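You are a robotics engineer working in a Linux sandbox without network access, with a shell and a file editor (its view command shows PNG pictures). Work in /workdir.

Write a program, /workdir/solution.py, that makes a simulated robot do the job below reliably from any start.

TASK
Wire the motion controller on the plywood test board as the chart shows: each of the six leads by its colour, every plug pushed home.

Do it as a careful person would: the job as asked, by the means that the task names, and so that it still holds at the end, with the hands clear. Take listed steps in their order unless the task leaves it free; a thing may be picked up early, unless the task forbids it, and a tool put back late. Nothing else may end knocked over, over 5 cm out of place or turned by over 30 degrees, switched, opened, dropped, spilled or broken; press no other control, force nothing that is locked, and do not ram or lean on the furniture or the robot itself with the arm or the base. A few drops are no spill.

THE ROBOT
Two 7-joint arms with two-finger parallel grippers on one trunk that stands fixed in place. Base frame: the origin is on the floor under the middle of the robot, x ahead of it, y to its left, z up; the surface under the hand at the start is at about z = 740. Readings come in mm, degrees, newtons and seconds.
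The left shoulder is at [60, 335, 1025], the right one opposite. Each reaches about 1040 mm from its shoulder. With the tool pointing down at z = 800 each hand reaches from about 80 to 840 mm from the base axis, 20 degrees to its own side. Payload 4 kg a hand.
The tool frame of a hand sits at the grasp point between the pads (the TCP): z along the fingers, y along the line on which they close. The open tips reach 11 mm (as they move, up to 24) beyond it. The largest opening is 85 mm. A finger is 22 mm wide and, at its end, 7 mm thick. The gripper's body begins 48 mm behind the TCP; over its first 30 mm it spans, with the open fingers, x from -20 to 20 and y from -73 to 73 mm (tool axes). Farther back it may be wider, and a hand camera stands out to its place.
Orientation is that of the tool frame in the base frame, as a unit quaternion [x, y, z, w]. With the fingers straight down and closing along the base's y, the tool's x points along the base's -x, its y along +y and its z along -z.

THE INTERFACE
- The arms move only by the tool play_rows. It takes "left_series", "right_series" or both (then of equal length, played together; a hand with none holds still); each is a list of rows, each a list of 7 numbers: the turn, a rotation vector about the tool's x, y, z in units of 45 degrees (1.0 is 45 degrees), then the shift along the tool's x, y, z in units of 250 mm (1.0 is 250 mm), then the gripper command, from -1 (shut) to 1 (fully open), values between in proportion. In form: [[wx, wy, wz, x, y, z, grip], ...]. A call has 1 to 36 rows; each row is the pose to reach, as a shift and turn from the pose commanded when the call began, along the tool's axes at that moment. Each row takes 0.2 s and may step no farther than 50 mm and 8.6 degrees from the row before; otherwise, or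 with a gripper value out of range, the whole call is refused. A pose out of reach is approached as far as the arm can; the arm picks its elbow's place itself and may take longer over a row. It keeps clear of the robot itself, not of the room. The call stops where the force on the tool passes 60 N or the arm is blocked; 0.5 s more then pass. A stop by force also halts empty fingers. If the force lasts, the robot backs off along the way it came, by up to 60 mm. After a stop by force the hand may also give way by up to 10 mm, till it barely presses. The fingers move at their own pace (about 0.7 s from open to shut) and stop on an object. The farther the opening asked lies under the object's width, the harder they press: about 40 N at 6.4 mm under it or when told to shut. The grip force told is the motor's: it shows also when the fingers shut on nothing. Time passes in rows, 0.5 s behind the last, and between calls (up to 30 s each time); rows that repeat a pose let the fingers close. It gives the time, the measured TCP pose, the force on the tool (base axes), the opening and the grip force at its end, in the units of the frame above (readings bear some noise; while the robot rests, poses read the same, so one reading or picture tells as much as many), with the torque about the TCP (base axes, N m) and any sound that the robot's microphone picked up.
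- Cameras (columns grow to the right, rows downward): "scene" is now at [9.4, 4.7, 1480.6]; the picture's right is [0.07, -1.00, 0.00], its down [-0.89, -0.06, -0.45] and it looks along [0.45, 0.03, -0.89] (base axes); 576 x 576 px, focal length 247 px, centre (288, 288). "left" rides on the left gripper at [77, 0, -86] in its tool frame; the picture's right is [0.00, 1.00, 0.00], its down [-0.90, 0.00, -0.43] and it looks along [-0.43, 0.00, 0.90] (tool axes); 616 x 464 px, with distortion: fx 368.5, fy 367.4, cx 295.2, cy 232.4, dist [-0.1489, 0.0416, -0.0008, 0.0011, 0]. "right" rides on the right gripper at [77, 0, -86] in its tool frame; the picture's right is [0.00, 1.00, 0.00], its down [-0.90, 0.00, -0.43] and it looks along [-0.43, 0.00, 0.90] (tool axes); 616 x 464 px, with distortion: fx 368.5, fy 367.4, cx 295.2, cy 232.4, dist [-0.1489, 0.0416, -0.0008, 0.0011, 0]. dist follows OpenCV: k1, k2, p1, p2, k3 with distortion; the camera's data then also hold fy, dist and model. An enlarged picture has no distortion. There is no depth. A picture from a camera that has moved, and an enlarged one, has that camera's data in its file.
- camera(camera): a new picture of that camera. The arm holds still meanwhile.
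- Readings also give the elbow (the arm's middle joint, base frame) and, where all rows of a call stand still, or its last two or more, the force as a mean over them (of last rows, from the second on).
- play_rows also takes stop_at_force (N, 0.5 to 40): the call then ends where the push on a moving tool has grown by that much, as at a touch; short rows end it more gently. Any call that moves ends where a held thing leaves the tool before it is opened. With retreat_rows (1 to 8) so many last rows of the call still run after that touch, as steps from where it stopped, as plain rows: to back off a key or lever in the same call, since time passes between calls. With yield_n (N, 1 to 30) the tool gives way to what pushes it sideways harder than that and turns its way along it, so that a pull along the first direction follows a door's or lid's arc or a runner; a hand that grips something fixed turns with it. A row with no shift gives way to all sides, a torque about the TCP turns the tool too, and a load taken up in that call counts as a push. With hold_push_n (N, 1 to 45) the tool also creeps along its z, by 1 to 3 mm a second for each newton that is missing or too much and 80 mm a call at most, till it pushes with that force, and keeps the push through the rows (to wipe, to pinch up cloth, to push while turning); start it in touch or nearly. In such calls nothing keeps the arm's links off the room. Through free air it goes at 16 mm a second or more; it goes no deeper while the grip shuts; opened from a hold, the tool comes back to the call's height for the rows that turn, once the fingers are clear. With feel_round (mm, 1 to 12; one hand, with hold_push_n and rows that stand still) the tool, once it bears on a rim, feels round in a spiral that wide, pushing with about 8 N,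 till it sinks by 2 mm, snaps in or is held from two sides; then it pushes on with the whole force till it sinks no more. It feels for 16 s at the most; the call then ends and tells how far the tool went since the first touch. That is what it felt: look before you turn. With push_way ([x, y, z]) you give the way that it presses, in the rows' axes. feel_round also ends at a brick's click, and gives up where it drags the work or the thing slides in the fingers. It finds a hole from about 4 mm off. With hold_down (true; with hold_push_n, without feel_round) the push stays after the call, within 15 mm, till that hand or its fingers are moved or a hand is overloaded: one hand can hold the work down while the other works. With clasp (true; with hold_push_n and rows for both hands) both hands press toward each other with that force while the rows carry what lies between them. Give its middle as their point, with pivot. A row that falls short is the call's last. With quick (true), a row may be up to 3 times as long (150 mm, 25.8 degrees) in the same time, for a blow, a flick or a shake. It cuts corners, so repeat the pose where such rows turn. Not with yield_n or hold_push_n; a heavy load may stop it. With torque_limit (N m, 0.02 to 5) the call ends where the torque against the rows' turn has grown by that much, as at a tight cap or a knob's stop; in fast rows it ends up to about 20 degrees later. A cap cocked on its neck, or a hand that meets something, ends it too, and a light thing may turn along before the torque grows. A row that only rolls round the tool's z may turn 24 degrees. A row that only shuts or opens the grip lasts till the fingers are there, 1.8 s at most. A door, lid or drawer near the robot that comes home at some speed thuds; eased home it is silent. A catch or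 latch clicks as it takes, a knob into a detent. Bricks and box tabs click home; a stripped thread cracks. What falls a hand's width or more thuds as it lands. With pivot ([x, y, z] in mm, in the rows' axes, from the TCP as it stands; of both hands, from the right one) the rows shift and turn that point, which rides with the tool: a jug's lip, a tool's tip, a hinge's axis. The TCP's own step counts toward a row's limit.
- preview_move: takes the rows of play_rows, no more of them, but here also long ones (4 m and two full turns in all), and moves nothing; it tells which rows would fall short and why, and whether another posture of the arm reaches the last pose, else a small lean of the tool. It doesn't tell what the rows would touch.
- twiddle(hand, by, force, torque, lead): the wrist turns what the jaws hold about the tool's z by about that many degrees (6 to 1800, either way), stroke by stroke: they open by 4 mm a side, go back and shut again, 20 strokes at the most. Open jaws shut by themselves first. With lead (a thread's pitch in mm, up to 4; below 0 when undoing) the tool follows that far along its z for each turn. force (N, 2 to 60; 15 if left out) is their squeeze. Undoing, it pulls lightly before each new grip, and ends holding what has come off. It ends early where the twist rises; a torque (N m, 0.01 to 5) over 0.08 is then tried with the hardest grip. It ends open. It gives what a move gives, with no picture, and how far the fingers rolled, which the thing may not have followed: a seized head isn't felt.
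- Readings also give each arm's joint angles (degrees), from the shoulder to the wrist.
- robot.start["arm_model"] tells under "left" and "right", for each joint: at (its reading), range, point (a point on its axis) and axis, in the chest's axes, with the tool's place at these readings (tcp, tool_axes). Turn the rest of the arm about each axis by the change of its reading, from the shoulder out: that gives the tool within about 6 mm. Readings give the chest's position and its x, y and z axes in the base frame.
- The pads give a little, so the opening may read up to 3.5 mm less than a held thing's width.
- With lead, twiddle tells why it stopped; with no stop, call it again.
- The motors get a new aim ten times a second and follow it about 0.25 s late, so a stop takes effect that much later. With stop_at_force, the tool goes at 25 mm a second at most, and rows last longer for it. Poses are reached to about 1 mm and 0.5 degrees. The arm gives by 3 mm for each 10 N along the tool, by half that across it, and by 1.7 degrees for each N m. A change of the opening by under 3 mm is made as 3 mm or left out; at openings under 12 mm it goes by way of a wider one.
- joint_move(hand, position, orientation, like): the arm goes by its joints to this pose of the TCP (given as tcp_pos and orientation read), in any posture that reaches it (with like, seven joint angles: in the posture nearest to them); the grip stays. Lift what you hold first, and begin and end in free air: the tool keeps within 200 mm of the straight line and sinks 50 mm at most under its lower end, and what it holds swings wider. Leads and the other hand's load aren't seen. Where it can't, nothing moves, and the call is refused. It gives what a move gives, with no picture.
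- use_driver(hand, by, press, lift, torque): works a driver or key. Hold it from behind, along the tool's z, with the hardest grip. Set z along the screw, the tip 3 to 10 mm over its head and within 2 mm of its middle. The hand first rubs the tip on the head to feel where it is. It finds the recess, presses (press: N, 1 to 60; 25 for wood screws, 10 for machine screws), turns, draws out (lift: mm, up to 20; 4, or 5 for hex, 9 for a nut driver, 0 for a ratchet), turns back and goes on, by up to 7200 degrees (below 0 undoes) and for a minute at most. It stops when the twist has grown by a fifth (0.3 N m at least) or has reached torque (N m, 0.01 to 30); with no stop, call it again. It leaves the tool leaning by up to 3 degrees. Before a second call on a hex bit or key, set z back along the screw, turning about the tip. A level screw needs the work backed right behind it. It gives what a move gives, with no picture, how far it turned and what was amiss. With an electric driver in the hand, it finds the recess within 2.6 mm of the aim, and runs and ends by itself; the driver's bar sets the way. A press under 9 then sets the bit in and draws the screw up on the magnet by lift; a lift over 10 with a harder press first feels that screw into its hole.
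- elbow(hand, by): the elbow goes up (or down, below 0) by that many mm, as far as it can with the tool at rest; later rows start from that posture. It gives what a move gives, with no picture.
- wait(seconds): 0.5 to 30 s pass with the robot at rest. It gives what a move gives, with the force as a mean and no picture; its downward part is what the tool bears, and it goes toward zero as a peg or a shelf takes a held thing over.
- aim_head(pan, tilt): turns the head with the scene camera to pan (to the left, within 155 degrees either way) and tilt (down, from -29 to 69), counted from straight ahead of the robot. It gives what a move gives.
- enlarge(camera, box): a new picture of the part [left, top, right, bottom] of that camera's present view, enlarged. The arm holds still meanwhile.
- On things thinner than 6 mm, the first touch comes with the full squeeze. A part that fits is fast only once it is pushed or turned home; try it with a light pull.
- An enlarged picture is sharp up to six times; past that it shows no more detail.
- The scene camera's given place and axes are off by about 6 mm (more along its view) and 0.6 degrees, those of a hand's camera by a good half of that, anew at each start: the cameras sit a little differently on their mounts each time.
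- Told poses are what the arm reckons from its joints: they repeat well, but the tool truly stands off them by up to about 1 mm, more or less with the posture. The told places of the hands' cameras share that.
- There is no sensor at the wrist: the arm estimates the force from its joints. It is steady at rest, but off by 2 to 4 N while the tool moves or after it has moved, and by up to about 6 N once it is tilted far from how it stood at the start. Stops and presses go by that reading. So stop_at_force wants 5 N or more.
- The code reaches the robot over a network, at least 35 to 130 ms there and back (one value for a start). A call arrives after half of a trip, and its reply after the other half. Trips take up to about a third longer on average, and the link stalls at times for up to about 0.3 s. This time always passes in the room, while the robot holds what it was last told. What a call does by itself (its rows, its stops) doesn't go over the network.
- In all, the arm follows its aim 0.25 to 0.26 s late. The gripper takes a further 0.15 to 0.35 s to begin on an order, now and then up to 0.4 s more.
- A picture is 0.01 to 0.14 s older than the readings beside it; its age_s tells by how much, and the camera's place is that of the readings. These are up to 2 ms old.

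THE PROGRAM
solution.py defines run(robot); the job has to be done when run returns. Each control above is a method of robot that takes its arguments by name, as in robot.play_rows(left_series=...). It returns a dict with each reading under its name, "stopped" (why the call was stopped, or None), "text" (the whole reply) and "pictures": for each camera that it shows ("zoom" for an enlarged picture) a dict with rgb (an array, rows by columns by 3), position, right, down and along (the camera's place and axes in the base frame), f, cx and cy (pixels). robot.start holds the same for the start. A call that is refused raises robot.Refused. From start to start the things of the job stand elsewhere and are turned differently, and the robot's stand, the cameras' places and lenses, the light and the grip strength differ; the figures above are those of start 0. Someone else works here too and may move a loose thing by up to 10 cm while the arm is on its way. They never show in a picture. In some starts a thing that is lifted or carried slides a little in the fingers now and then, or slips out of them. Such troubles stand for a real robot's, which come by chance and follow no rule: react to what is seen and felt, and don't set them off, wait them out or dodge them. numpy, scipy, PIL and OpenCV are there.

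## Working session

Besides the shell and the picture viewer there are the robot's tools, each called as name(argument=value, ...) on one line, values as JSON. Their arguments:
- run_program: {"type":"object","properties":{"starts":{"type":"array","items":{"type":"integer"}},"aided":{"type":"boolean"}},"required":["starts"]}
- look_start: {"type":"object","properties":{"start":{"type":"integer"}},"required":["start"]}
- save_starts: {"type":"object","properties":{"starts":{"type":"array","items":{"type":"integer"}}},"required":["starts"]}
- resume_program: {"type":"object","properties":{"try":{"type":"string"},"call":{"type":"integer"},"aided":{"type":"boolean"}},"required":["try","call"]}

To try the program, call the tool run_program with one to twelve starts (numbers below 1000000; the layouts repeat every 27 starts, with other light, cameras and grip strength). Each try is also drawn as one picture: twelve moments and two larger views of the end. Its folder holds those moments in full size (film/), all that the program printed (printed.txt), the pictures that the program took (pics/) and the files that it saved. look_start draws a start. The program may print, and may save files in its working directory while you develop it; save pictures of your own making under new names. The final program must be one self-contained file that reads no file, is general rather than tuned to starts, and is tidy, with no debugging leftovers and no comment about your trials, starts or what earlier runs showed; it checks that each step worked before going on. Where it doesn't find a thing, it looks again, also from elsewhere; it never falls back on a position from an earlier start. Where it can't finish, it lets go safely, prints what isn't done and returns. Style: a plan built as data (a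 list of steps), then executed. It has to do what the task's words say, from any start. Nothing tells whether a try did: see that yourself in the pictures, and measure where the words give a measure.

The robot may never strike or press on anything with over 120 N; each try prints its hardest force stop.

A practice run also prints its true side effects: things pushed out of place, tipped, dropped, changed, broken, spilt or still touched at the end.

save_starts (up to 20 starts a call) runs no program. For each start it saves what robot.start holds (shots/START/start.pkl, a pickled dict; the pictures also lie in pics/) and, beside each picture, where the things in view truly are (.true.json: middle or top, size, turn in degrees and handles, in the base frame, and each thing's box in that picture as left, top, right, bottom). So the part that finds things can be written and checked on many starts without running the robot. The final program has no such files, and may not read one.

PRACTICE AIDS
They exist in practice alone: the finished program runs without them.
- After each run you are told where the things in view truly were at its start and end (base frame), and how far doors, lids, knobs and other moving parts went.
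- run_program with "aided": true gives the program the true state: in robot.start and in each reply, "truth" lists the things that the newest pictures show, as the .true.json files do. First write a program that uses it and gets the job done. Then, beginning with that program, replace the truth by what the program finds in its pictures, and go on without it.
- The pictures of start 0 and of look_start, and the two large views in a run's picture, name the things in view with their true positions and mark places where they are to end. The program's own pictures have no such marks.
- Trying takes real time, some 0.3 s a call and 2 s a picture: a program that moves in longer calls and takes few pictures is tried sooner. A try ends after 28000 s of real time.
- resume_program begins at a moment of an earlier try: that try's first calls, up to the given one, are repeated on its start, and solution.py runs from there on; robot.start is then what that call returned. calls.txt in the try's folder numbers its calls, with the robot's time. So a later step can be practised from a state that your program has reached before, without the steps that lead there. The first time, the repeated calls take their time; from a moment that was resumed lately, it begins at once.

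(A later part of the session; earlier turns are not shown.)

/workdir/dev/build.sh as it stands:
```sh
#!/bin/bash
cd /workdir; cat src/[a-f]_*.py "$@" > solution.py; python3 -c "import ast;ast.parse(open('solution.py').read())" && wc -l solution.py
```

```bash
cd /workdir && sed -n 1,330p src/e_job.py
```

```text
# ---------------------------------------------------------------- the job

TABLE_Z = 740.0             # about; the survey of the board tells it more closely
PUSH = 20.0
HANGING_HEIGHT = 50.0       # of a hanging plug's front over the table
CARRYING_HEIGHT = 230.0     # of a held plug's front over the table
SHOWING_TILT = 22.0         # of a held plug, so that its cord falls on the side of the other hand
LEAD_LENGTH = 355.0         # from the grasp on one plug to the front of the other, as it hangs
TRAVEL_HEIGHT = 260.0       # over the table: clear of the leads that are plugged in
FINGER_THICKNESS = 7.8
PARKS = {'left': np.array([480.0, 420.0, 1060.0]), 'right': np.array([480.0, -290.0, 1060.0])}

# While the device's plug goes in, the other is held so far from it, and no lower than this, that the cord stays off the hands.
TRAILING, TRAILING_HEIGHT = np.array([-173.0, -100.0, 0.0]), 170.0


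@dataclass
class Hold:
    """What a hand holds, and how the other end of the lead hangs from it."""
    width: float
    axes: np.ndarray            # of the tool while it shows the hanging plug
    drop: np.ndarray            # from the TCP to the hanging plug's front
    length: float = LEAD_LENGTH
    unbending: float = 0.0      # by which the tool leans outward to bend back the kink that the grasp makes
    lean: float = LEAN          # of the tool against the plug
    fit: bool = False           # for pushing
    yaw: float = 0.0            # by which the hand turns the hanging plug for the other hand
    in_socket: bool = False


Grasp = namedtuple('Grasp', 'merit place cord opening behind')


class Job:
    """The steps of the job.  Each does only what is still missing, so that it can be taken again."""

    def __init__(self, robot):
        self.cell = Cell(robot)
        self.arms = self.cell.arms
        self.board = None
        self.seated = set()             # the sockets that have their plugs
        self.tried = []                 # where the fingers have gone down for a lead

    # ---- places

    @property
    def table_z(self):
        return self.board.place[2] - BOARD_HEIGHT

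    @property
    def station(self):
        """The bare spot of the table, in front of the board, over which leads are hung."""
        return self.board.place - 150 * AHEAD - BOARD_HEIGHT * UP

    def socket(self, name):
        return Pose(self.board.place + self.board.axes @ SOCKETS[name], self.board.axes)

    def is_wired(self, lead):
        return {lead.controller, lead.device} <= self.seated

    def socket_for(self, arm, lead):
        return lead.device if arm is self.cell.left else lead.controller

    def kind_for(self, arm, lead):
        """The plug's kind with its x toward the side to which the arm leans."""
        kind = lead.kind
        return kind._replace(width=kind.height, height=kind.width) if arm is self.cell.left else kind

    def over_table(self, place, height):
        return np.array([place[0], place[1], self.table_z + height])

    def on_bare_table(self, points):
        offset = points[..., :2] - self.board.place[:2]
        return ~np.all(np.abs(offset - BOARD_MIDDLE) < BOARD_HALF_SIZE, axis=-1)

    # ---- ways

    def rise(self, arm, height=TRAVEL_HEIGHT):
        if arm.place[2] < self.table_z + height - 1:
            place = self.over_table(arm.place, height)
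            arm.move(place, arm.within_reach(place, arm.axes))

    def travel(self, arm, place, axes):
        """Take an empty hand up, over and down to a pose."""
        self.rise(arm)
        above = self.over_table(place, max(TRAVEL_HEIGHT, place[2] - self.table_z))
        arm.go(above, arm.within_reach(above, axes), 45)
        if above[2] > place[2]:
            arm.move(place, axes)

    def back_out(self, arm):
        """Open a hand and draw it back along its fingers."""
        arm.held = None
        if arm.opening < 30:
            arm.grip(30)
        if arm.place[2] < self.table_z + 150:
            arm.move(arm.place - 120 * arm.axes[:, 2], step=20)

    def withdraw(self, arm):
        """Take a hand empty out of the other's way and out of the head's view."""
        park = PARKS[arm.hand]
        if arm.is_at(park, leaning(LEFT), 5, 3):
            return
        if self.board:
            with suppress(Setback):
                self.back_out(arm)
                self.rise(arm)
                arm.go(park, leaning(LEFT), 45)
        arm.swing_to(park, leaning(LEFT))

    def park(self):
        for arm in self.arms:
            self.withdraw(arm)

    # ---- getting to know the place

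    def find_board(self):
        self.park()
        for pan, tilt in ((4, 52), (30, 52), (-25, 52), (4, 66)):
            self.cell.call('aim_head', pan=pan, tilt=tilt)
            picture = self.cell.overview = self.cell.look('scene')
            picture.table_colour = picture.colour_at((np.array([400, 50, TABLE_Z]) + grid((60, 4), (250, 4), (0, 1)))[None])
            self.cell.table_colour['scene'] = picture.table_colour
            board, sureness = spot_board(picture, TABLE_Z)
            if sureness > 0.55:
                self.board = board
                return
        raise Setback('the board is not to be seen')

    def calibrate(self, hand):
        """Learn the table's colour in a hand's camera, and from the fingertips where that camera truly sits."""
        arm = getattr(self.cell, hand)
        for offset in (0, 50, -50):
            self.travel(arm, self.station + offset * LEFT + 90 * UP, leaning(LEFT))
            arm.grip(30)
            arm.camera_shift, tool = np.zeros(3), Pose(*arm.measured)
            picture = arm.look(tool.place + 18 * tool.axes[:, 2], 45)
            between = tool.place + (grid((12, 2), (6, 2), (0, 1)) + [0, 0, 20]) @ tool.axes.T
            picture.table_colour = self.cell.table_colour[hand] = picture.colour_at(between[None])
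            seen, support = fit_fingers(picture, tool, arm.width)
            if support > 0.6:
                arm.camera_shift = (tool.place - seen.place) @ tool.axes
                break
        else:
            raise Setback(f'the {hand} camera does not show the fingertips')
        self.travel(arm, PARKS[hand], leaning(LEFT))

    def survey(self):
        """Fix the board's pose from the holes of its sockets."""
        arm = self.cell.right
        arm.grip(OPEN)
        for offset in ((-70, 0, 130), (-80, 25, 160), (-60, -25, 150)):
            self.travel(arm, self.board.place + offset, leaning(arm.side, LEAN))
            board, support = fit_board([arm.look()], self.board)
            if support > 0.7:
                self.board = board
                return
        raise Setback('the sockets are not where the board should have them')

    # ---- picking a lead off the table

    def find_lead(self, lead):
        """Where the head's camera sees the plugs of a lead."""
        self.park()
        looks = [(20, 260), (20, -260), (-200, 0), (-150, 400), (-150, -400), (250, 400), (250, -400)]
        for offset in looks:
            picture = self.cell.look('scene', self.over_table(self.board.place + [*offset, 0], 0), 520)
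            plugs = spot_plugs(picture, lead, self.table_z, self.on_bare_table)
            if plugs and plugs[0][0] > 0.7:
                return [plug for _, plug in plugs]
        raise Setback(f'the {lead.colour} lead is not to be seen')

    def picking_axes(self, arm, place, cord):
        """The tool nearly upright, its camera over the nose, and leant away from the chart if that is near."""
        lean = np.interp(place[0] - self.board.place[0], [110, 170], [0, 8])
        return arm.within_reach(place, turn(LEFT * -lean) @ leaning(-cord))

    def grasps(self, picture, lead, plug):
        """The ways to take a lying plug, by its body or by the cord behind it, with their merits."""
        like = picture.likeness(lead.colour)
        free = picture.likeness('table') - like
        plug, _ = fit_outline([(picture, like)], plug_outline(lead.kind), plug, [5, 0.3, 5, 3, 10, 0.1], (3, 2, 1.5, 1))
        across, cord = level(plug.axes[:, 0]), -level(plug.axes[:, 2])
        for behind, width, height, merit in ((0, lead.kind.width, 6, 1.0), (40, 4, 2, 0.6), (60, 4, 2, 0.5)):
            place = self.over_table(centre_of(plug) + behind * cord, height)
            if behind:
                offsets = np.arange(-8, 8.1, 0.5)
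                strip = place + offsets[:, None] * across + np.arange(-6, 6.1)[:, None, None] * cord
                profile = np.convolve(picture.sample(like, strip).mean(0), np.ones(7) / 7, 'same') - np.abs(offsets) / 50
                if profile.max() < 0.4:
                    continue
                place = place + offsets[profile.argmax()] * across
            merit -= 0.7 * sum(np.linalg.norm(place - tried) < 10 for tried in self.tried)
            for gap in (7, 4):
                sideways = np.arange(width / 2 + 3, width / 2 + gap + FINGER_THICKNESS + 3)
                prints = (place + np.r_[sideways, -sideways][:, None] * across
                          + np.arange(-12, 12.1, 1.5)[:, None, None] * cord)
                blocked = 1 - (picture.sample(free, prints) * picture.shows(prints) > 0.3).mean()
                far = max(0.0, place[0] - self.board.place[0] - 100) / 400
                yield Grasp(merit + gap / 40 - 8 * blocked - far, place, cord, width + 2 * gap, behind)

    def best_grasp(self, arm, lead, near, reach):
        """The best grasp that the hand's camera shows within reach of a place, or None."""
        def allowed(points):
            return (np.linalg.norm((points - near)[..., :2], axis=-1) < reach) & (picture.project(points)[..., 1] < fingers)

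        picture = arm.look()
        fingers = picture.project(arm.place + arm.axes @ [FINGER_HALF_WIDTH + 1, 0, FINGER_TIP])[1]
        grasps = [grasp for _, plug in spot_plugs(picture, lead, self.table_z, allowed)
                  for grasp in self.grasps(picture, lead, plug)]
        return max(grasps, key=lambda grasp: grasp.merit, default=None)

    def pick_up(self, lead):
        """Take one end of a lead off the table and lift it till the other end hangs."""
        if any(arm.held for arm in self.arms):
            return
        plug = min(self.find_lead(lead), key=lambda plug: plug.place[0])
        arm = self.cell.left if plug.place[1] > self.board.place[1] else self.cell.right
        grasp = Grasp(0, centre_of(plug), -level(plug.axes[:, 2]), 30, 0)
        arm.grip(grasp.opening)
        for _ in range(4):
            place = self.over_table(grasp.place, 110)
            axes = self.picking_axes(arm, place, grasp.cord)
            if np.linalg.norm(place - arm.place) > 150:
                self.travel(arm, place, axes)
            else:
                arm.move(place, axes)
            last, grasp = grasp, self.best_grasp(arm, lead, grasp.place, 160)
            if grasp is None:
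                raise Setback(f'the {lead.colour} lead is no longer where it was seen')
            if np.linalg.norm(grasp.place - last.place) < 3 + 47 * (last.merit == 0):
                break
        axes = self.picking_axes(arm, grasp.place, grasp.cord)
        low = self.over_table(grasp.place, 2.5) - FINGER_TIP * axes[:, 2]
        low = low + UP * abs(axes[2, 1]) * (grasp.opening / 2 + FINGER_THICKNESS)
        arm.opening = grasp.opening
        self.tried.append(grasp.place)
        arm.move(low + 25 * UP, axes)
        if grasp.behind:
            arm.move(low - 6 * UP, step=3, stop_at_force=6)
            arm.move(arm.place + UP)
        elif arm.move(low, step=5, stop_at_force=8)['stopped'] and arm.place[2] > low[2] + 6:
            raise Setback(f'the fingers met something over the {lead.colour} plug')
        arm.grip(SHUT)
        least, most = (1.5, 6) if grasp.behind else (lead.kind.width - 2, 1.42 * lead.kind.height)
        if not least < arm.width < most:
            raise Setback(f'the fingers closed to {arm.width:.0f} mm at the {lead.colour} lead')
        length = LEAD_LENGTH - grasp.behind
        arm.held = Hold(arm.width, leaning(arm.outward), -65 * arm.outward - length * UP, length, unbending=30)
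        self.lift(arm)

    def lift(self, arm):
        """Lift what a hand holds till the lead hangs clear, and bring it round the board's corner."""
        self.rise(arm, (HANGING_HEIGHT + 25 if self.on_bare_table(arm.place) else CARRYING_HEIGHT) - arm.held.drop[2])
        if arm.place[0] > self.station[0] + 60:
            corner = np.array([self.station[0], arm.place[1], arm.place[2]])
            arm.move(corner, arm.within_reach(corner, leaning(arm.axes[:, 0])), 25)

    # ---- getting both plugs into the grasp for pushing

    def showing_pose(self, holder, front=None, yaw=0.0):
        """The holder's pose at which the other plug of its lead hangs at a place, or else over the station."""
        spin = turn(UP * (holder.held.yaw + yaw))
        place = (self.station + HANGING_HEIGHT * UP if front is None else front) - spin @ holder.held.drop
        return place, holder.within_reach(place, spin @ holder.held.axes)

    def taking_pose(self, plug, back=0.0, aside=0.0):
        """The tool's pose that has a plug in the grasp for pushing, or so far short of it and to the free side."""
        axes = plug.axes @ turn(LEFT * -LEAN)
        free = -np.sign(axes[:, 1] @ (AHEAD + LEFT)) * axes[:, 1]
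        return plug.place - axes @ GRASPED_FRONT - back * axes[:, 2] + aside * free, axes

    def take_other_end(self, lead):
        """Let a hand that does not yet hold a plug fit for pushing take the hanging one."""
        holder = max(self.arms, key=lambda arm: (bool(arm.held and arm.held.fit), bool(arm.held)))
        taker = self.cell.other(holder)
        if taker.held and taker.held.fit:
            return
        if taker.held:
            self.hand_over(taker, holder)
        nose = self.reach_for_hanging(holder, taker, lead).axes[:, 2] @ taker.axes
        self.take_for_pushing(taker, lead, math.degrees(math.atan2(nose[0], nose[2])))
        if holder.held.yaw:
            holder.held.yaw = 0
            holder.move(*self.showing_pose(holder, taker.front + 10 * UP), step=20)

    def take_for_pushing(self, arm, lead, lean=LEAN):
        arm.grip(SHUT)
        across = self.kind_for(arm, lead).height
        if not across - 2.2 < arm.width < (across + 0.5 if lead.kind is BLOCK else 19):
            raise Setback(f'the fingers closed to {arm.width:.0f} mm on the {lead.colour} plug')
        axes = turn(np.cross(arm.outward, UP) * SHOWING_TILT) @ leaning(arm.side, lean)
        arm.held = Hold(arm.width, axes, axes @ GRASPED_FRONT - 60 * arm.outward - 283 * UP, lean=lean, fit=True)

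    def hand_over(self, giver, holder):
        """Swing the lead end over end, so nearly straight that it catches on nothing, and let the giver's plug go."""
        chord, hinge = unit(holder.place - giver.place), np.cross(holder.outward, UP)
        length, middle, unbending = giver.held.length, self.station + 240 * UP, hinge * giver.held.unbending
        for angle in (-45, 0, 45):
            half = turn(hinge * angle) @ holder.outward * (length - 40) / 2
            if unit(half)[2] > chord[2] - 0.2:
                self.cell.move({holder: (middle + half, holder.held.axes),
                                giver: (middle - half, turn(unbending * max(0, angle) / 60) @ giver.held.axes)})
                self.check_hold()
        place, axes = self.showing_pose(holder)
        below = np.r_[self.station[:2], place[2] - length + 70] + 30 * giver.outward
        self.cell.move({holder: (place, axes), giver: (below, turn(unbending) @ giver.held.axes)})
        self.check_hold()
        giver.held = None
        giver.grip(50)
        giver.move(giver.place - 200 * giver.axes[:, 2], step=25)

    def look_when_still(self, arm, at, field):
        """An enlarged picture, taken once nothing in it moves any more."""
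        for _ in range(10):
            self.cell.call('wait', seconds=5)
            before = arm.look(at, field)
            self.cell.call('wait', seconds=0.5)
            picture = arm.look(at, field)
            if not picture.differs_from(before):
                break
        self.check_hold()
        return picture

    def sight_hanging(self, taker, lead, square):
        """The pose of the plug that hangs near a place, or None."""
        place, axes = self.taking_pose(square, 110)
        taker.opening = OPEN
        if not taker.is_at(place, axes, 160, 60):
            self.travel(taker, self.over_table(place + 230 * taker.outward, 300), axes)
```

```bash
cd /workdir && sed -n 331,700p src/e_job.py; cat dev/debug.py
```

```text
        for back, field in ((110, 180), (160, 320)):
            taker.move(*self.taking_pose(square, back))
            pictures = [self.look_when_still(taker, centre_of(square), field)]
            taker.move(*self.taking_pose(square, back, 80))
            pictures.append(taker.look(centre_of(square), field))
            views = [(picture, picture.likeness(lead.colour)) for picture in pictures]
            plug, support = spot_hanging(views, self.kind_for(taker, lead), square, 0.4 * field)
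            if support > 0.55 and self.on_bare_table(plug.place):
                return plug
        return None

    def reach_for_hanging(self, holder, taker, lead):
        """Set the taker's open fingers round the hanging plug, once that hangs still and square; gives its pose."""
        square = upright(self.station + HANGING_HEIGHT * UP, taker.side)
        holder.held.yaw = 0
        for _ in range(7):
            holder.go(*self.showing_pose(holder), 20)
            plug = self.sight_hanging(taker, lead, square)
            if plug is None:
                break
            off = plug.place - square.place
            holder.held.drop = holder.held.drop + off @ turn(UP * holder.held.yaw)
            tilt, roll = hang_of(plug, square)
            within_reach = (np.abs(off - [0, 0, 10]).max() < 30
                            and taker.chain.reaches(*self.taking_pose(followed(plug, square), 50)))
            if within_reach and (abs(roll) < 25 or lead.kind is not BLOCK) and not misfit(tilt, square):
                plug, turned_across = self.look_closely(taker, lead, plug, square)
                if plug and not turned_across and self.close_in(taker, lead, plug, square):
                    return plug
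                roll += 90 * turned_across
                taker.move(taker.place - 60 * taker.axes[:, 2], step=25)
            costs = {yaw: self.cost_of_yaw(holder, square, tilt, yaw)
                     for yaw in np.arange(-180, 180, 180 if lead.kind is BLOCK else 90) - roll}
            yaw = min(costs, key=costs.get)
            if costs[yaw] > 100:
                break
            if within_reach and misfit(tilt, square) and abs(yaw) < 25:
                self.unbend(taker, plug, square)
            else:
                holder.held.yaw += yaw
        self.put_down(holder)
        raise Setback(f'the {lead.colour} plug does not hang free and square')

    def cost_of_yaw(self, holder, square, tilt, yaw):
        """How ill a tilted plug hangs once the holder has yawed, and how awkward that is for the arms."""
        poses, strain = holder.route(*self.showing_pose(holder, yaw=yaw), 20)
        return misfit(1.2 * turn(UP * yaw) @ tilt, square) + strain / 50 + 3 * crowding(poses, Pose(*self.taking_pose(square)))

    def look_closely(self, taker, lead, plug, square):
        """A hanging plug's pose from close by, or None, and whether its nose lies across the way it has to."""
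        kind, views = self.kind_for(taker, lead), []
        facing = followed(hanging(plug.place, square, np.zeros(3), hang_of(plug, square)[1]), square)
        for aside in (55 if taker.chain.reaches(*self.taking_pose(facing, 50, 55)) else -55, 0):
            taker.move(*self.taking_pose(facing, 50, aside), step=25)
            picture = taker.look(centre_of(plug), 70)
            views.append((picture, picture.likeness(lead.colour)))
        plug, support = fit_plug(views, kind, plug)
        if support < 0.55:
            return None, False
        plug = hanging(plug.place, square, *hang_of(plug, square))
        return plug, lead.kind is BLOCK and nose_is_broad(picture, plug) != (kind.height > kind.width)

    def approach(self, taker, plug):
        for back in (50, 0):
            taker.move(*self.taking_pose(plug, back), step=15)

    def close_in(self, taker, lead, plug, square):
        """Set the open fingers round a plug; tells whether it is then seen between them."""
        self.approach(taker, followed(plug, square))
        picture = taker.look(centre_of(plug), 70)
        seen = search_plug([(picture, picture.likeness(lead.colour))], plug_outline(self.kind_for(taker, lead)), plug,
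                           [np.zeros(3)], grid((20, 0.5), (20, 0.5)) @ picture.axes[:, :2].T, 1.0)
        return np.linalg.norm(seen.place - plug.place) < 2.5

    def unbend(self, taker, plug, square):
        """Bend back the kink behind a plug that hangs aslant."""
        grasped, kink = followed(plug, square), hang_of(plug, square)[0]
        self.approach(taker, grasped)
        taker.grip(SHUT)
        tilt, roll = hang_of(grasped, square)
        tilt = limited(tilt - kink - 20 * unit(kink), square, (-15, 28), (-29, 10))
        taker.move(*self.taking_pose(hanging(centre_of(plug) - 22 * UP, square, tilt, roll)), step=10)
        taker.grip(OPEN)
        taker.move(taker.place - 110 * taker.axes[:, 2], step=25)

    # ---- plugging in

    def pushing_pose(self, arm, lead, front):
        """The tool's pose that has its plug upright and square to the socket, with its front at a place."""
        yaw = 30 if arm is self.cell.left and lead.kind is not BLOCK else 0       # keeps the camera off the motors
        axes = leaning(turn(UP * yaw) @ self.board.axes @ arm.side, arm.held.lean if arm.held else LEAN)
        return front - axes @ GRASPED_FRONT, axes

    def carry_to(self, lead, fronts):
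        self.cell.move({arm: self.pushing_pose(arm, lead, front) for arm, front in fronts.items()}, 30)
        self.check_hold()

    def carry_both(self, lead, front):
        """Bring the front of the device's plug to a place, with the other plug trailing."""
        trailing = self.over_table(front + TRAILING, max(front[2] - self.table_z, TRAILING_HEIGHT))
        self.carry_to(lead, {self.cell.left: front, self.cell.right: trailing})

    def carry_to_station(self, lead):
        """Bring both plugs to one height, with the cord kept stretched away from the grippers' backs."""
        left, right = self.arms
        slope, middle = unit(left.front - right.front)[2], self.station + [20, 0, 200]
        if abs(slope) > 0.5:
            for angle, span in ((math.copysign(45, slope), 265), (0, 250)):
                half = turn(AHEAD * angle) @ LEFT * span / 2
                self.carry_to(lead, {left: middle + half, right: middle - half})
        self.carry_both(lead, self.station + [90, 50, CARRYING_HEIGHT])

    def carry_to_device(self, lead):
        socket = self.socket(lead.device).place
        self.carry_both(lead, self.over_table(socket, CARRYING_HEIGHT))
        self.carry_both(lead, socket + (lead.kind.nose + 45) * UP)

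    def carry_to_controller(self, lead):
        """Take the left hand away, and bring the other plug round the front, where no cords stand."""
        self.withdraw(self.cell.left)
        self.carry_to(lead, {self.cell.right: self.socket(lead.controller).place + [-65, 0, lead.kind.nose + 45]})

    def aim(self, arm, lead, shift):
        """Set a plug's nose just over its socket, by two pictures from different heights, and shift it along the pads."""
        socket, pictures = self.socket(self.socket_for(arm, lead)), []
        for height in (45, 10):
            self.carry_to(lead, {arm: socket.place + (lead.kind.nose + height) * UP})
            pictures.append(arm.look(socket.place, 50))
            socket, support = fit_socket(pictures, socket, lead.kind.hole)
            if support < 0.5:
                raise Setback(f'the socket {self.socket_for(arm, lead)} is not clear to see')
        self.carry_to(lead, {arm: socket.place + (lead.kind.nose + 4) * UP + shift * level(arm.axes[:, 0])})
        return socket

    def press(self, arm, poses, force, **options):
        """Play poses while pressing straight down, and return what the robot tells of it."""
        reply = self.cell.play({arm: poses}, hold_push_n=force, push_way=(arm.axes.T @ -UP).tolist(), **options)
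        arm.take_measured_pose()
        return reply['text']

    def push_home(self, arm, lead, socket):
        """Feel a plug into its socket and push it, rocking it if it binds; tells whether it has snapped home."""
        told = self.press(arm, [(arm.place, arm.axes)] * 3, PUSH, feel_round=5)
        for rock in (7, 13):
            off = arm.front - socket.place
            if 'snap' in told or off[2] > lead.kind.nose - 2.5 or np.linalg.norm(off[:2]) > 12:
                break
            angles = np.interp(np.arange(35), [1, 8, 10, 24, 26, 33], [0, rock, rock, -rock, -rock, 0])
            rocking = [(arm.place, arm.axes @ turn(LEFT * angle)) for angle in angles]
            told = self.press(arm, rocking, PUSH, pivot=GRASPED_FRONT.tolist())
            told += self.press(arm, [(arm.place, arm.axes)] * 8, 2)
        return 'snap' in told

    def plug_in(self, lead, hand):
        """Push a plug home and let it go.  Its place along the pads is the least sure, so the search runs that way."""
        arm = getattr(self.cell, hand)
        for shift in (0, 4.5, -4.5):
            socket = self.aim(arm, lead, shift)
            arm.held.in_socket = True
            if self.push_home(arm, lead, socket):
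                self.seated.add(self.socket_for(arm, lead))
                self.back_out(arm)
                return
            self.unplug(arm)
        arm.held.fit = False
        raise Setback(f'the {lead.colour} plug does not go into {self.socket_for(arm, lead)}')

    def unplug(self, arm):
        arm.move(arm.place + 40 * UP, step=5)
        arm.held.in_socket = False

    def inspect(self, lead):
        """Look whether a lead's plugs are still in their sockets."""
        arm, names = self.cell.right, sorted({lead.controller, lead.device} & self.seated)
        if not names:
            return
        between = np.mean([self.socket(name).place for name in names], axis=0)
        place, axes = np.array([self.board.place[0] - 85, between[1], self.table_z + 175]), leaning(arm.side, LEAN)
        arm.opening = OPEN
        if abs(arm.place[0] - place[0]) < 30 and arm.is_at(place, axes, 300, 10):
            arm.move(place, axes)
        else:
            self.travel(arm, place, axes)
        for name in names:
            socket = self.socket(name)
            if is_empty(arm.look(socket.place + 10 * UP, 70), socket, lead):
                self.seated.remove(name)
        if not self.seated.issuperset(names):
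            raise Setback(f'the {lead.colour} lead has come out again')

    # ---- setbacks

    def check_hold(self):
        """Notice whatever has left the fingers."""
        lost = [arm for arm in self.arms if arm.held and arm.width < arm.held.width / 2]
        for arm in lost:
            arm.held = None
        if lost:
            raise Setback(f'the lead has slipped from the {lost[0].hand} hand')
        for arm in self.arms:
            if arm.held and arm.held.fit and arm.width < 10:
                arm.held.fit, arm.held.width = False, arm.width
                raise Setback(f'the plug has slid in the {arm.hand} hand')

    def gather(self, lead):
        """Undo what an earlier attempt has left: empty hands go away, and the lead comes back to the station."""
        self.check_hold()
        for arm in self.arms:
            if not arm.held:
                self.withdraw(arm)
            elif arm.held.in_socket:
                self.unplug(arm)
        for arm in self.arms:
            if self.socket_for(arm, lead) in self.seated:
                self.take_out(arm, lead)
        holders = [arm for arm in self.arms if arm.held]
        if len(holders) == 1:
            self.lift(holders[0])
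        elif holders and self.cell.left.place[0] > self.station[0] + 120:
            self.cell.move({arm: (self.over_table(arm.place, CARRYING_HEIGHT + 30), arm.axes) for arm in holders}, 30)
            self.carry_to_station(lead)

    def take_out(self, arm, lead):
        """Take a plug out of its socket again."""
        name, other = self.socket_for(arm, lead), self.cell.other(arm)
        front = self.socket(name).place
        if other.held:
            self.carry_to(lead, {other: self.over_table(other.place - 65 * AHEAD, TRAILING_HEIGHT)})
            self.carry_to(lead, {other: self.over_table(front + TRAILING, TRAILING_HEIGHT)})
        place, axes = self.pushing_pose(arm, lead, front)
        arm.opening = 30
        self.travel(arm, place - 100 * axes[:, 2], axes)
        arm.move(place, axes, step=5, stop_at_force=10)
        self.seated.remove(name)
        self.take_for_pushing(arm, lead)
        self.unplug(arm)

    def put_down(self, holder):
        """Lay a lead that hangs from one hand stretched out on the bare table in front of the board."""
        self.withdraw(self.cell.other(holder))
        self.lift(holder)
        line, tipping = self.station - 30 * AHEAD, turn(np.cross(holder.outward, UP) * 45)
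        holder.go(*self.showing_pose(holder, line - 100 * holder.outward + HANGING_HEIGHT * UP), 25)
        holder.move(line + 250 * holder.outward + 55 * UP, tipping @ holder.held.axes, 20)
        self.withdraw(holder)

    def give_up(self, lead):
        """Leave a lead on the table and the hands empty."""
        self.gather(lead)
        if all(arm.held for arm in self.arms):
            self.hand_over(*sorted(self.arms, key=lambda arm: arm.held.fit))
        for arm in self.arms:
            if arm.held:
                self.put_down(arm)


# ---------------------------------------------------------------- the plan

# The steps of a stage are taken in their order; after a setback, the stage is taken again from its first step.
Stage = namedtuple('Stage', 'name lead steps')
ATTEMPTS = 6

SETTING_UP = Stage('finding the board', None, [('find_board',), ('calibrate', 'left'), ('calibrate', 'right'), ('survey',)])
WIRING = [Stage(f'the {lead.colour} lead from {lead.controller} to {lead.device}', lead,
                [('gather', lead), ('pick_up', lead), ('take_other_end', lead), ('take_other_end', lead),
                 ('carry_to_station', lead), ('carry_to_device', lead), ('plug_in', lead, 'left'),
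                 ('carry_to_controller', lead), ('plug_in', lead, 'right'), ('inspect', lead)]) for lead in CHART]
CHECKING = Stage('checking the leads', None, [('inspect', lead) for lead in reversed(CHART)])
CLEARING = Stage('clearing the hands', None, [('park',)])

PLAN = [SETTING_UP, *WIRING, CHECKING, *WIRING, CLEARING]


def carry_out(job, stage):
    """Take the steps of a stage, as often as it needs; tells whether they were done."""
    for _ in range(ATTEMPTS):
        if stage.lead and job.is_wired(stage.lead):
            return True
        try:
            for step, *arguments in stage.steps:
                getattr(job, step)(*arguments)
            return True
        except Setback as setback:
            print(f'Setback with {stage.name}: {setback}.')
    return False


def run(robot):
    job = Job(robot)
    for stage in PLAN:
        if not carry_out(job, stage):
            if stage is SETTING_UP:
                break
            if stage.lead:
                carry_out(job, stage._replace(steps=[('give_up', stage.lead)]))
    for stage in WIRING:
        if not job.is_wired(stage.lead):
            print(f'Not done: {stage.name}.')


# ======== development wrapper
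import sys, pickle, time, traceback, functools
DEBUG_PICTURES = True
MAX_SETBACKS = 4
np.set_printoptions(precision=1, suppress=True, linewidth=220)
LOG = open('log.txt', 'w'); CTX = {'n': 0, 'job': None, 'tag': '', 'truth': []}
def log(*a):
    j = CTX['job']; print('%6.1f' % (j.cell.readings['time_s'] if j else 0), *a, file=LOG); LOG.flush()
def short(v):
    if isinstance(v, Arm): return v.hand
    if isinstance(v, Lead): return v.colour
    if isinstance(v, Pose): return f'<{v.place} z{np.round(v.axes[:,2]*57.3,0)} x{np.round(v.axes[:,0]*57.3,0)}>'
    if isinstance(v, Picture): return f'pic{getattr(v,"n","")}'
    if isinstance(v, Grasp): return f'Grasp({v.merit:.2f} {v.place} {v.opening} {v.behind})'
    if isinstance(v, PlugKind): return f'K{v.width}'
    if isinstance(v, (list, tuple)): return '[' + ' '.join(short(x) for x in v[:4]) + ']'
    if isinstance(v, float): return '%.2f' % v
    if callable(v): return ''
    return str(v).replace('\n', '')
_look = Cell.look
def look(self, camera, at=None, field=None, shift=np.zeros(3)):
    p = _look(self, camera, at, field, shift); CTX['n'] += 1; p.n = CTX['n']
    d = dict(p.__dict__); d['rgb'] = np.round(d['rgb']).astype('u1'); d['tag'] = CTX['tag']; d['truth'] = CTX['truth']
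    if camera != 'scene':
        a = getattr(self, camera); d['tool'] = a.measured; d['width'] = a.width
    pickle.dump(d, open(f'p{p.n:03d}_{camera}.pkl', 'wb'))
    return p
Cell.look = look
_call = Cell.call
def call(self, tool, **k):
    r = _call(self, tool, **k)
    t = r.get('truth')
    if t: CTX['truth'] = t['things'] if isinstance(t, dict) else t
    extra = [l[:150] for l in r['text'].split('\n') if l and not l.startswith(('left', 'right', 'chest', 'head', 'time', 'stops so far'))]
    if tool == 'joint_move' and not CTX['tag'].startswith(('find_', 'withdraw')): log('      ! joint_move', k['hand'], np.array(k['position']))
    if extra or 'hold_push_n' in k: log('      !', tool, {a: b for a, b in k.items() if 'series' not in a and a != 'push_way'}, extra)
    return r
Cell.call = call
def truth_of(colour):
    return [(np.array(t['centre']), t.get('yaw'), t.get('tilt')) for t in CTX['truth'] if t['name'] == colour + ' plug']
def traced(f, show_args=True):
    @functools.wraps(f)
    def g(*a, **k):
        r = f(*a, **k)
        if f.__name__ in ('fit_plug', 'spot_hanging'):
            if f.__name__ == 'fit_plug' and sys._getframe(1).f_code.co_name == 'spot_hanging': return r
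            ns = [v[0].n for v in a[0]]; tilt, yaw = tilt_and_yaw(r[0].axes)
            log('   ', f.__name__, ns, 'q %.2f' % r[1], 'd', r[0].place - a[2].place, 'tilt', tilt[:2], '%.0f' % np.linalg.norm(tilt), 'yaw %.0f' % yaw,
                *[f'ERR {r[0].place - 10.7 * r[0].axes[:, 2] - c} yaw {y} tilt {t}' for c, y, t in truth_of(CTX['colour']) if c[2] < 900])
            pickle.dump(dict(pics=ns, colour=CTX['colour'], kind=tuple(a[1]), expected=tuple(a[2]), args=a[3:], result=tuple(r[0]), q=r[1]), open(f'f{ns[-1]:03d}_plug.pkl', 'wb'))
        elif f.__name__ == 'fit_socket':
            log('    fit_socket', short(a[0]), r[0].place, 'd', r[0].place - a[1].place, 'q %.2f' % r[1])
            pickle.dump(dict(pics=[p.n for p in a[0]], expected=tuple(a[1]), hole=a[2], result=tuple(r[0]), q=r[1]), open(f'f{a[0][-1].n:03d}_socket.pkl', 'wb'))
        else: log('   ', f.__name__, short(a[0]), '->', short(r))
        return r
    return g
for _n in ('fit_plug', 'spot_hanging', 'fit_socket', 'spot_plugs', 'fit_board', 'spot_board', 'nose_is_broad'):
    if _n in globals(): globals()[_n] = traced(globals()[_n])
def state(job):
    return ' '.join(f'| {x.hand[0]} {np.round(x.measured[0]).astype(int)} w{x.width} F{np.round(x.reading("ft_force")).astype(int)} q{np.round(x.reading("joint angles")).astype(int)}'.replace('  ', ' ').replace('  ', ' ').replace('[ ', '[') for x in job.arms)
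def step_traced(name):
    f = getattr(Job, name)
    def g(self, *a, **k):
        CTX['job'] = self; CTX['tag'] = name + ' ' + ' '.join(short(x) for x in a if isinstance(x, (Arm, Lead, str)))
        CTX['colour'] = ([x.colour for x in a if isinstance(x, Lead)] or [CTX.get('colour')])[0]
        log('>', CTX['tag'])
        try: r = f(self, *a, **k)
        except Setback as e:
            if not hasattr(e, 'told'): e.told = 1; log('  SETBACK in', name, e, state(self))
            raise
        if name in DETAIL:
            log('  <', name, short(r), state(self))
        return r
    setattr(Job, name, g)
DETAIL = ('pick_up', 'take_for_pushing', 'hand_over', 'plug_in')
def in_hand(job, arm, colour, why):
    place, axes = arm.measured; P = Pose(arm.front, axes @ turn(LEFT * arm.held.lean))
    p = arm.look(P.place - 6 * P.axes[:, 2], 60)
    for c, yaw, tilt in truth_of(colour):
        if np.linalg.norm(c - place) < 60:
            log('    INHAND', why, arm.hand, colour, f'pic{p.n}', 'w', arm.width, 'true centre off (plug axes)', (c - (P.place - 10.7 * P.axes[:, 2])) @ P.axes, 'lean %.0f' % arm.held.lean, 'yaw', yaw, 'tilt', tilt)
def snapshot(job, why, field=620):
    CTX['tag'] = why
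    p = job.cell.look('scene', job.board.place + [-20, 0, 60], field); log('    SNAP', why, f'pic{p.n}')
def after(name, hook):
    f = getattr(Job, name)
    @functools.wraps(f)
    def g(self, *a, **k):
        r = f(self, *a, **k); hook(self, *a); return r
    setattr(Job, name, g)
if DEBUG_PICTURES:
    after('take_for_pushing', lambda j, arm, lead, *a: in_hand(j, arm, lead.colour, 'taken'))
    after('aim', lambda j, arm, lead, *a: in_hand(j, arm, lead.colour, 'aimed'))
    after('hand_over', lambda j, *a: snapshot(j, 'handed'))
    after('park', lambda j: j.board and j.seated and snapshot(j, 'parked', 400))
for _n in [n for n in vars(Job) if callable(vars(Job)[n]) and n in DETAIL + ('find_board', 'calibrate', 'survey', 'find_lead', 'best_grasp', 'carry_to_station', 'carry_to_controller', 'take_out', 'unplug', 'gather', 'inspect', 'give_up', 'reach_for_hanging', 'aim', 'unbend', 'put_down', 'withdraw')]:
    step_traced(_n)
_differs = Picture.differs_from
def differs(self, other):
    change = cv2.GaussianBlur(self.rgb - other.rgb * (self.rgb.mean() / other.rgb.mean()), (0, 0), 1.5)
    log('    moved px', np.count_nonzero(np.abs(change).max(2) > 12), f'pic{self.n}'); return _differs(self, other)
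Picture.differs_from = differs
class Abort(Exception): pass
_print = print
def print(*a, **k):
    _print(*a, **k)
    if str(a[0]).startswith('Setback with') and 'file' not in k:
        CTX['setbacks'] = CTX.get('setbacks', 0) + 1
        if DEBUG_PICTURES: snapshot(CTX['job'], 'setback', 800)
        if CTX['setbacks'] > MAX_SETBACKS: raise Abort()
_run = run
def run(robot):
    if 'experiment' in globals(): experiment(robot)
    try: _run(robot)
    except Abort: print('ABORTED'); log('ABORTED')
    except Exception: log(traceback.format_exc()); print('CRASH', traceback.format_exc()[-300:])
    log('END')
```

```bash
cd /workdir && cp -r src src_v4 && dev/build.sh dev/debug.py
```

```text
1518 solution.py
```

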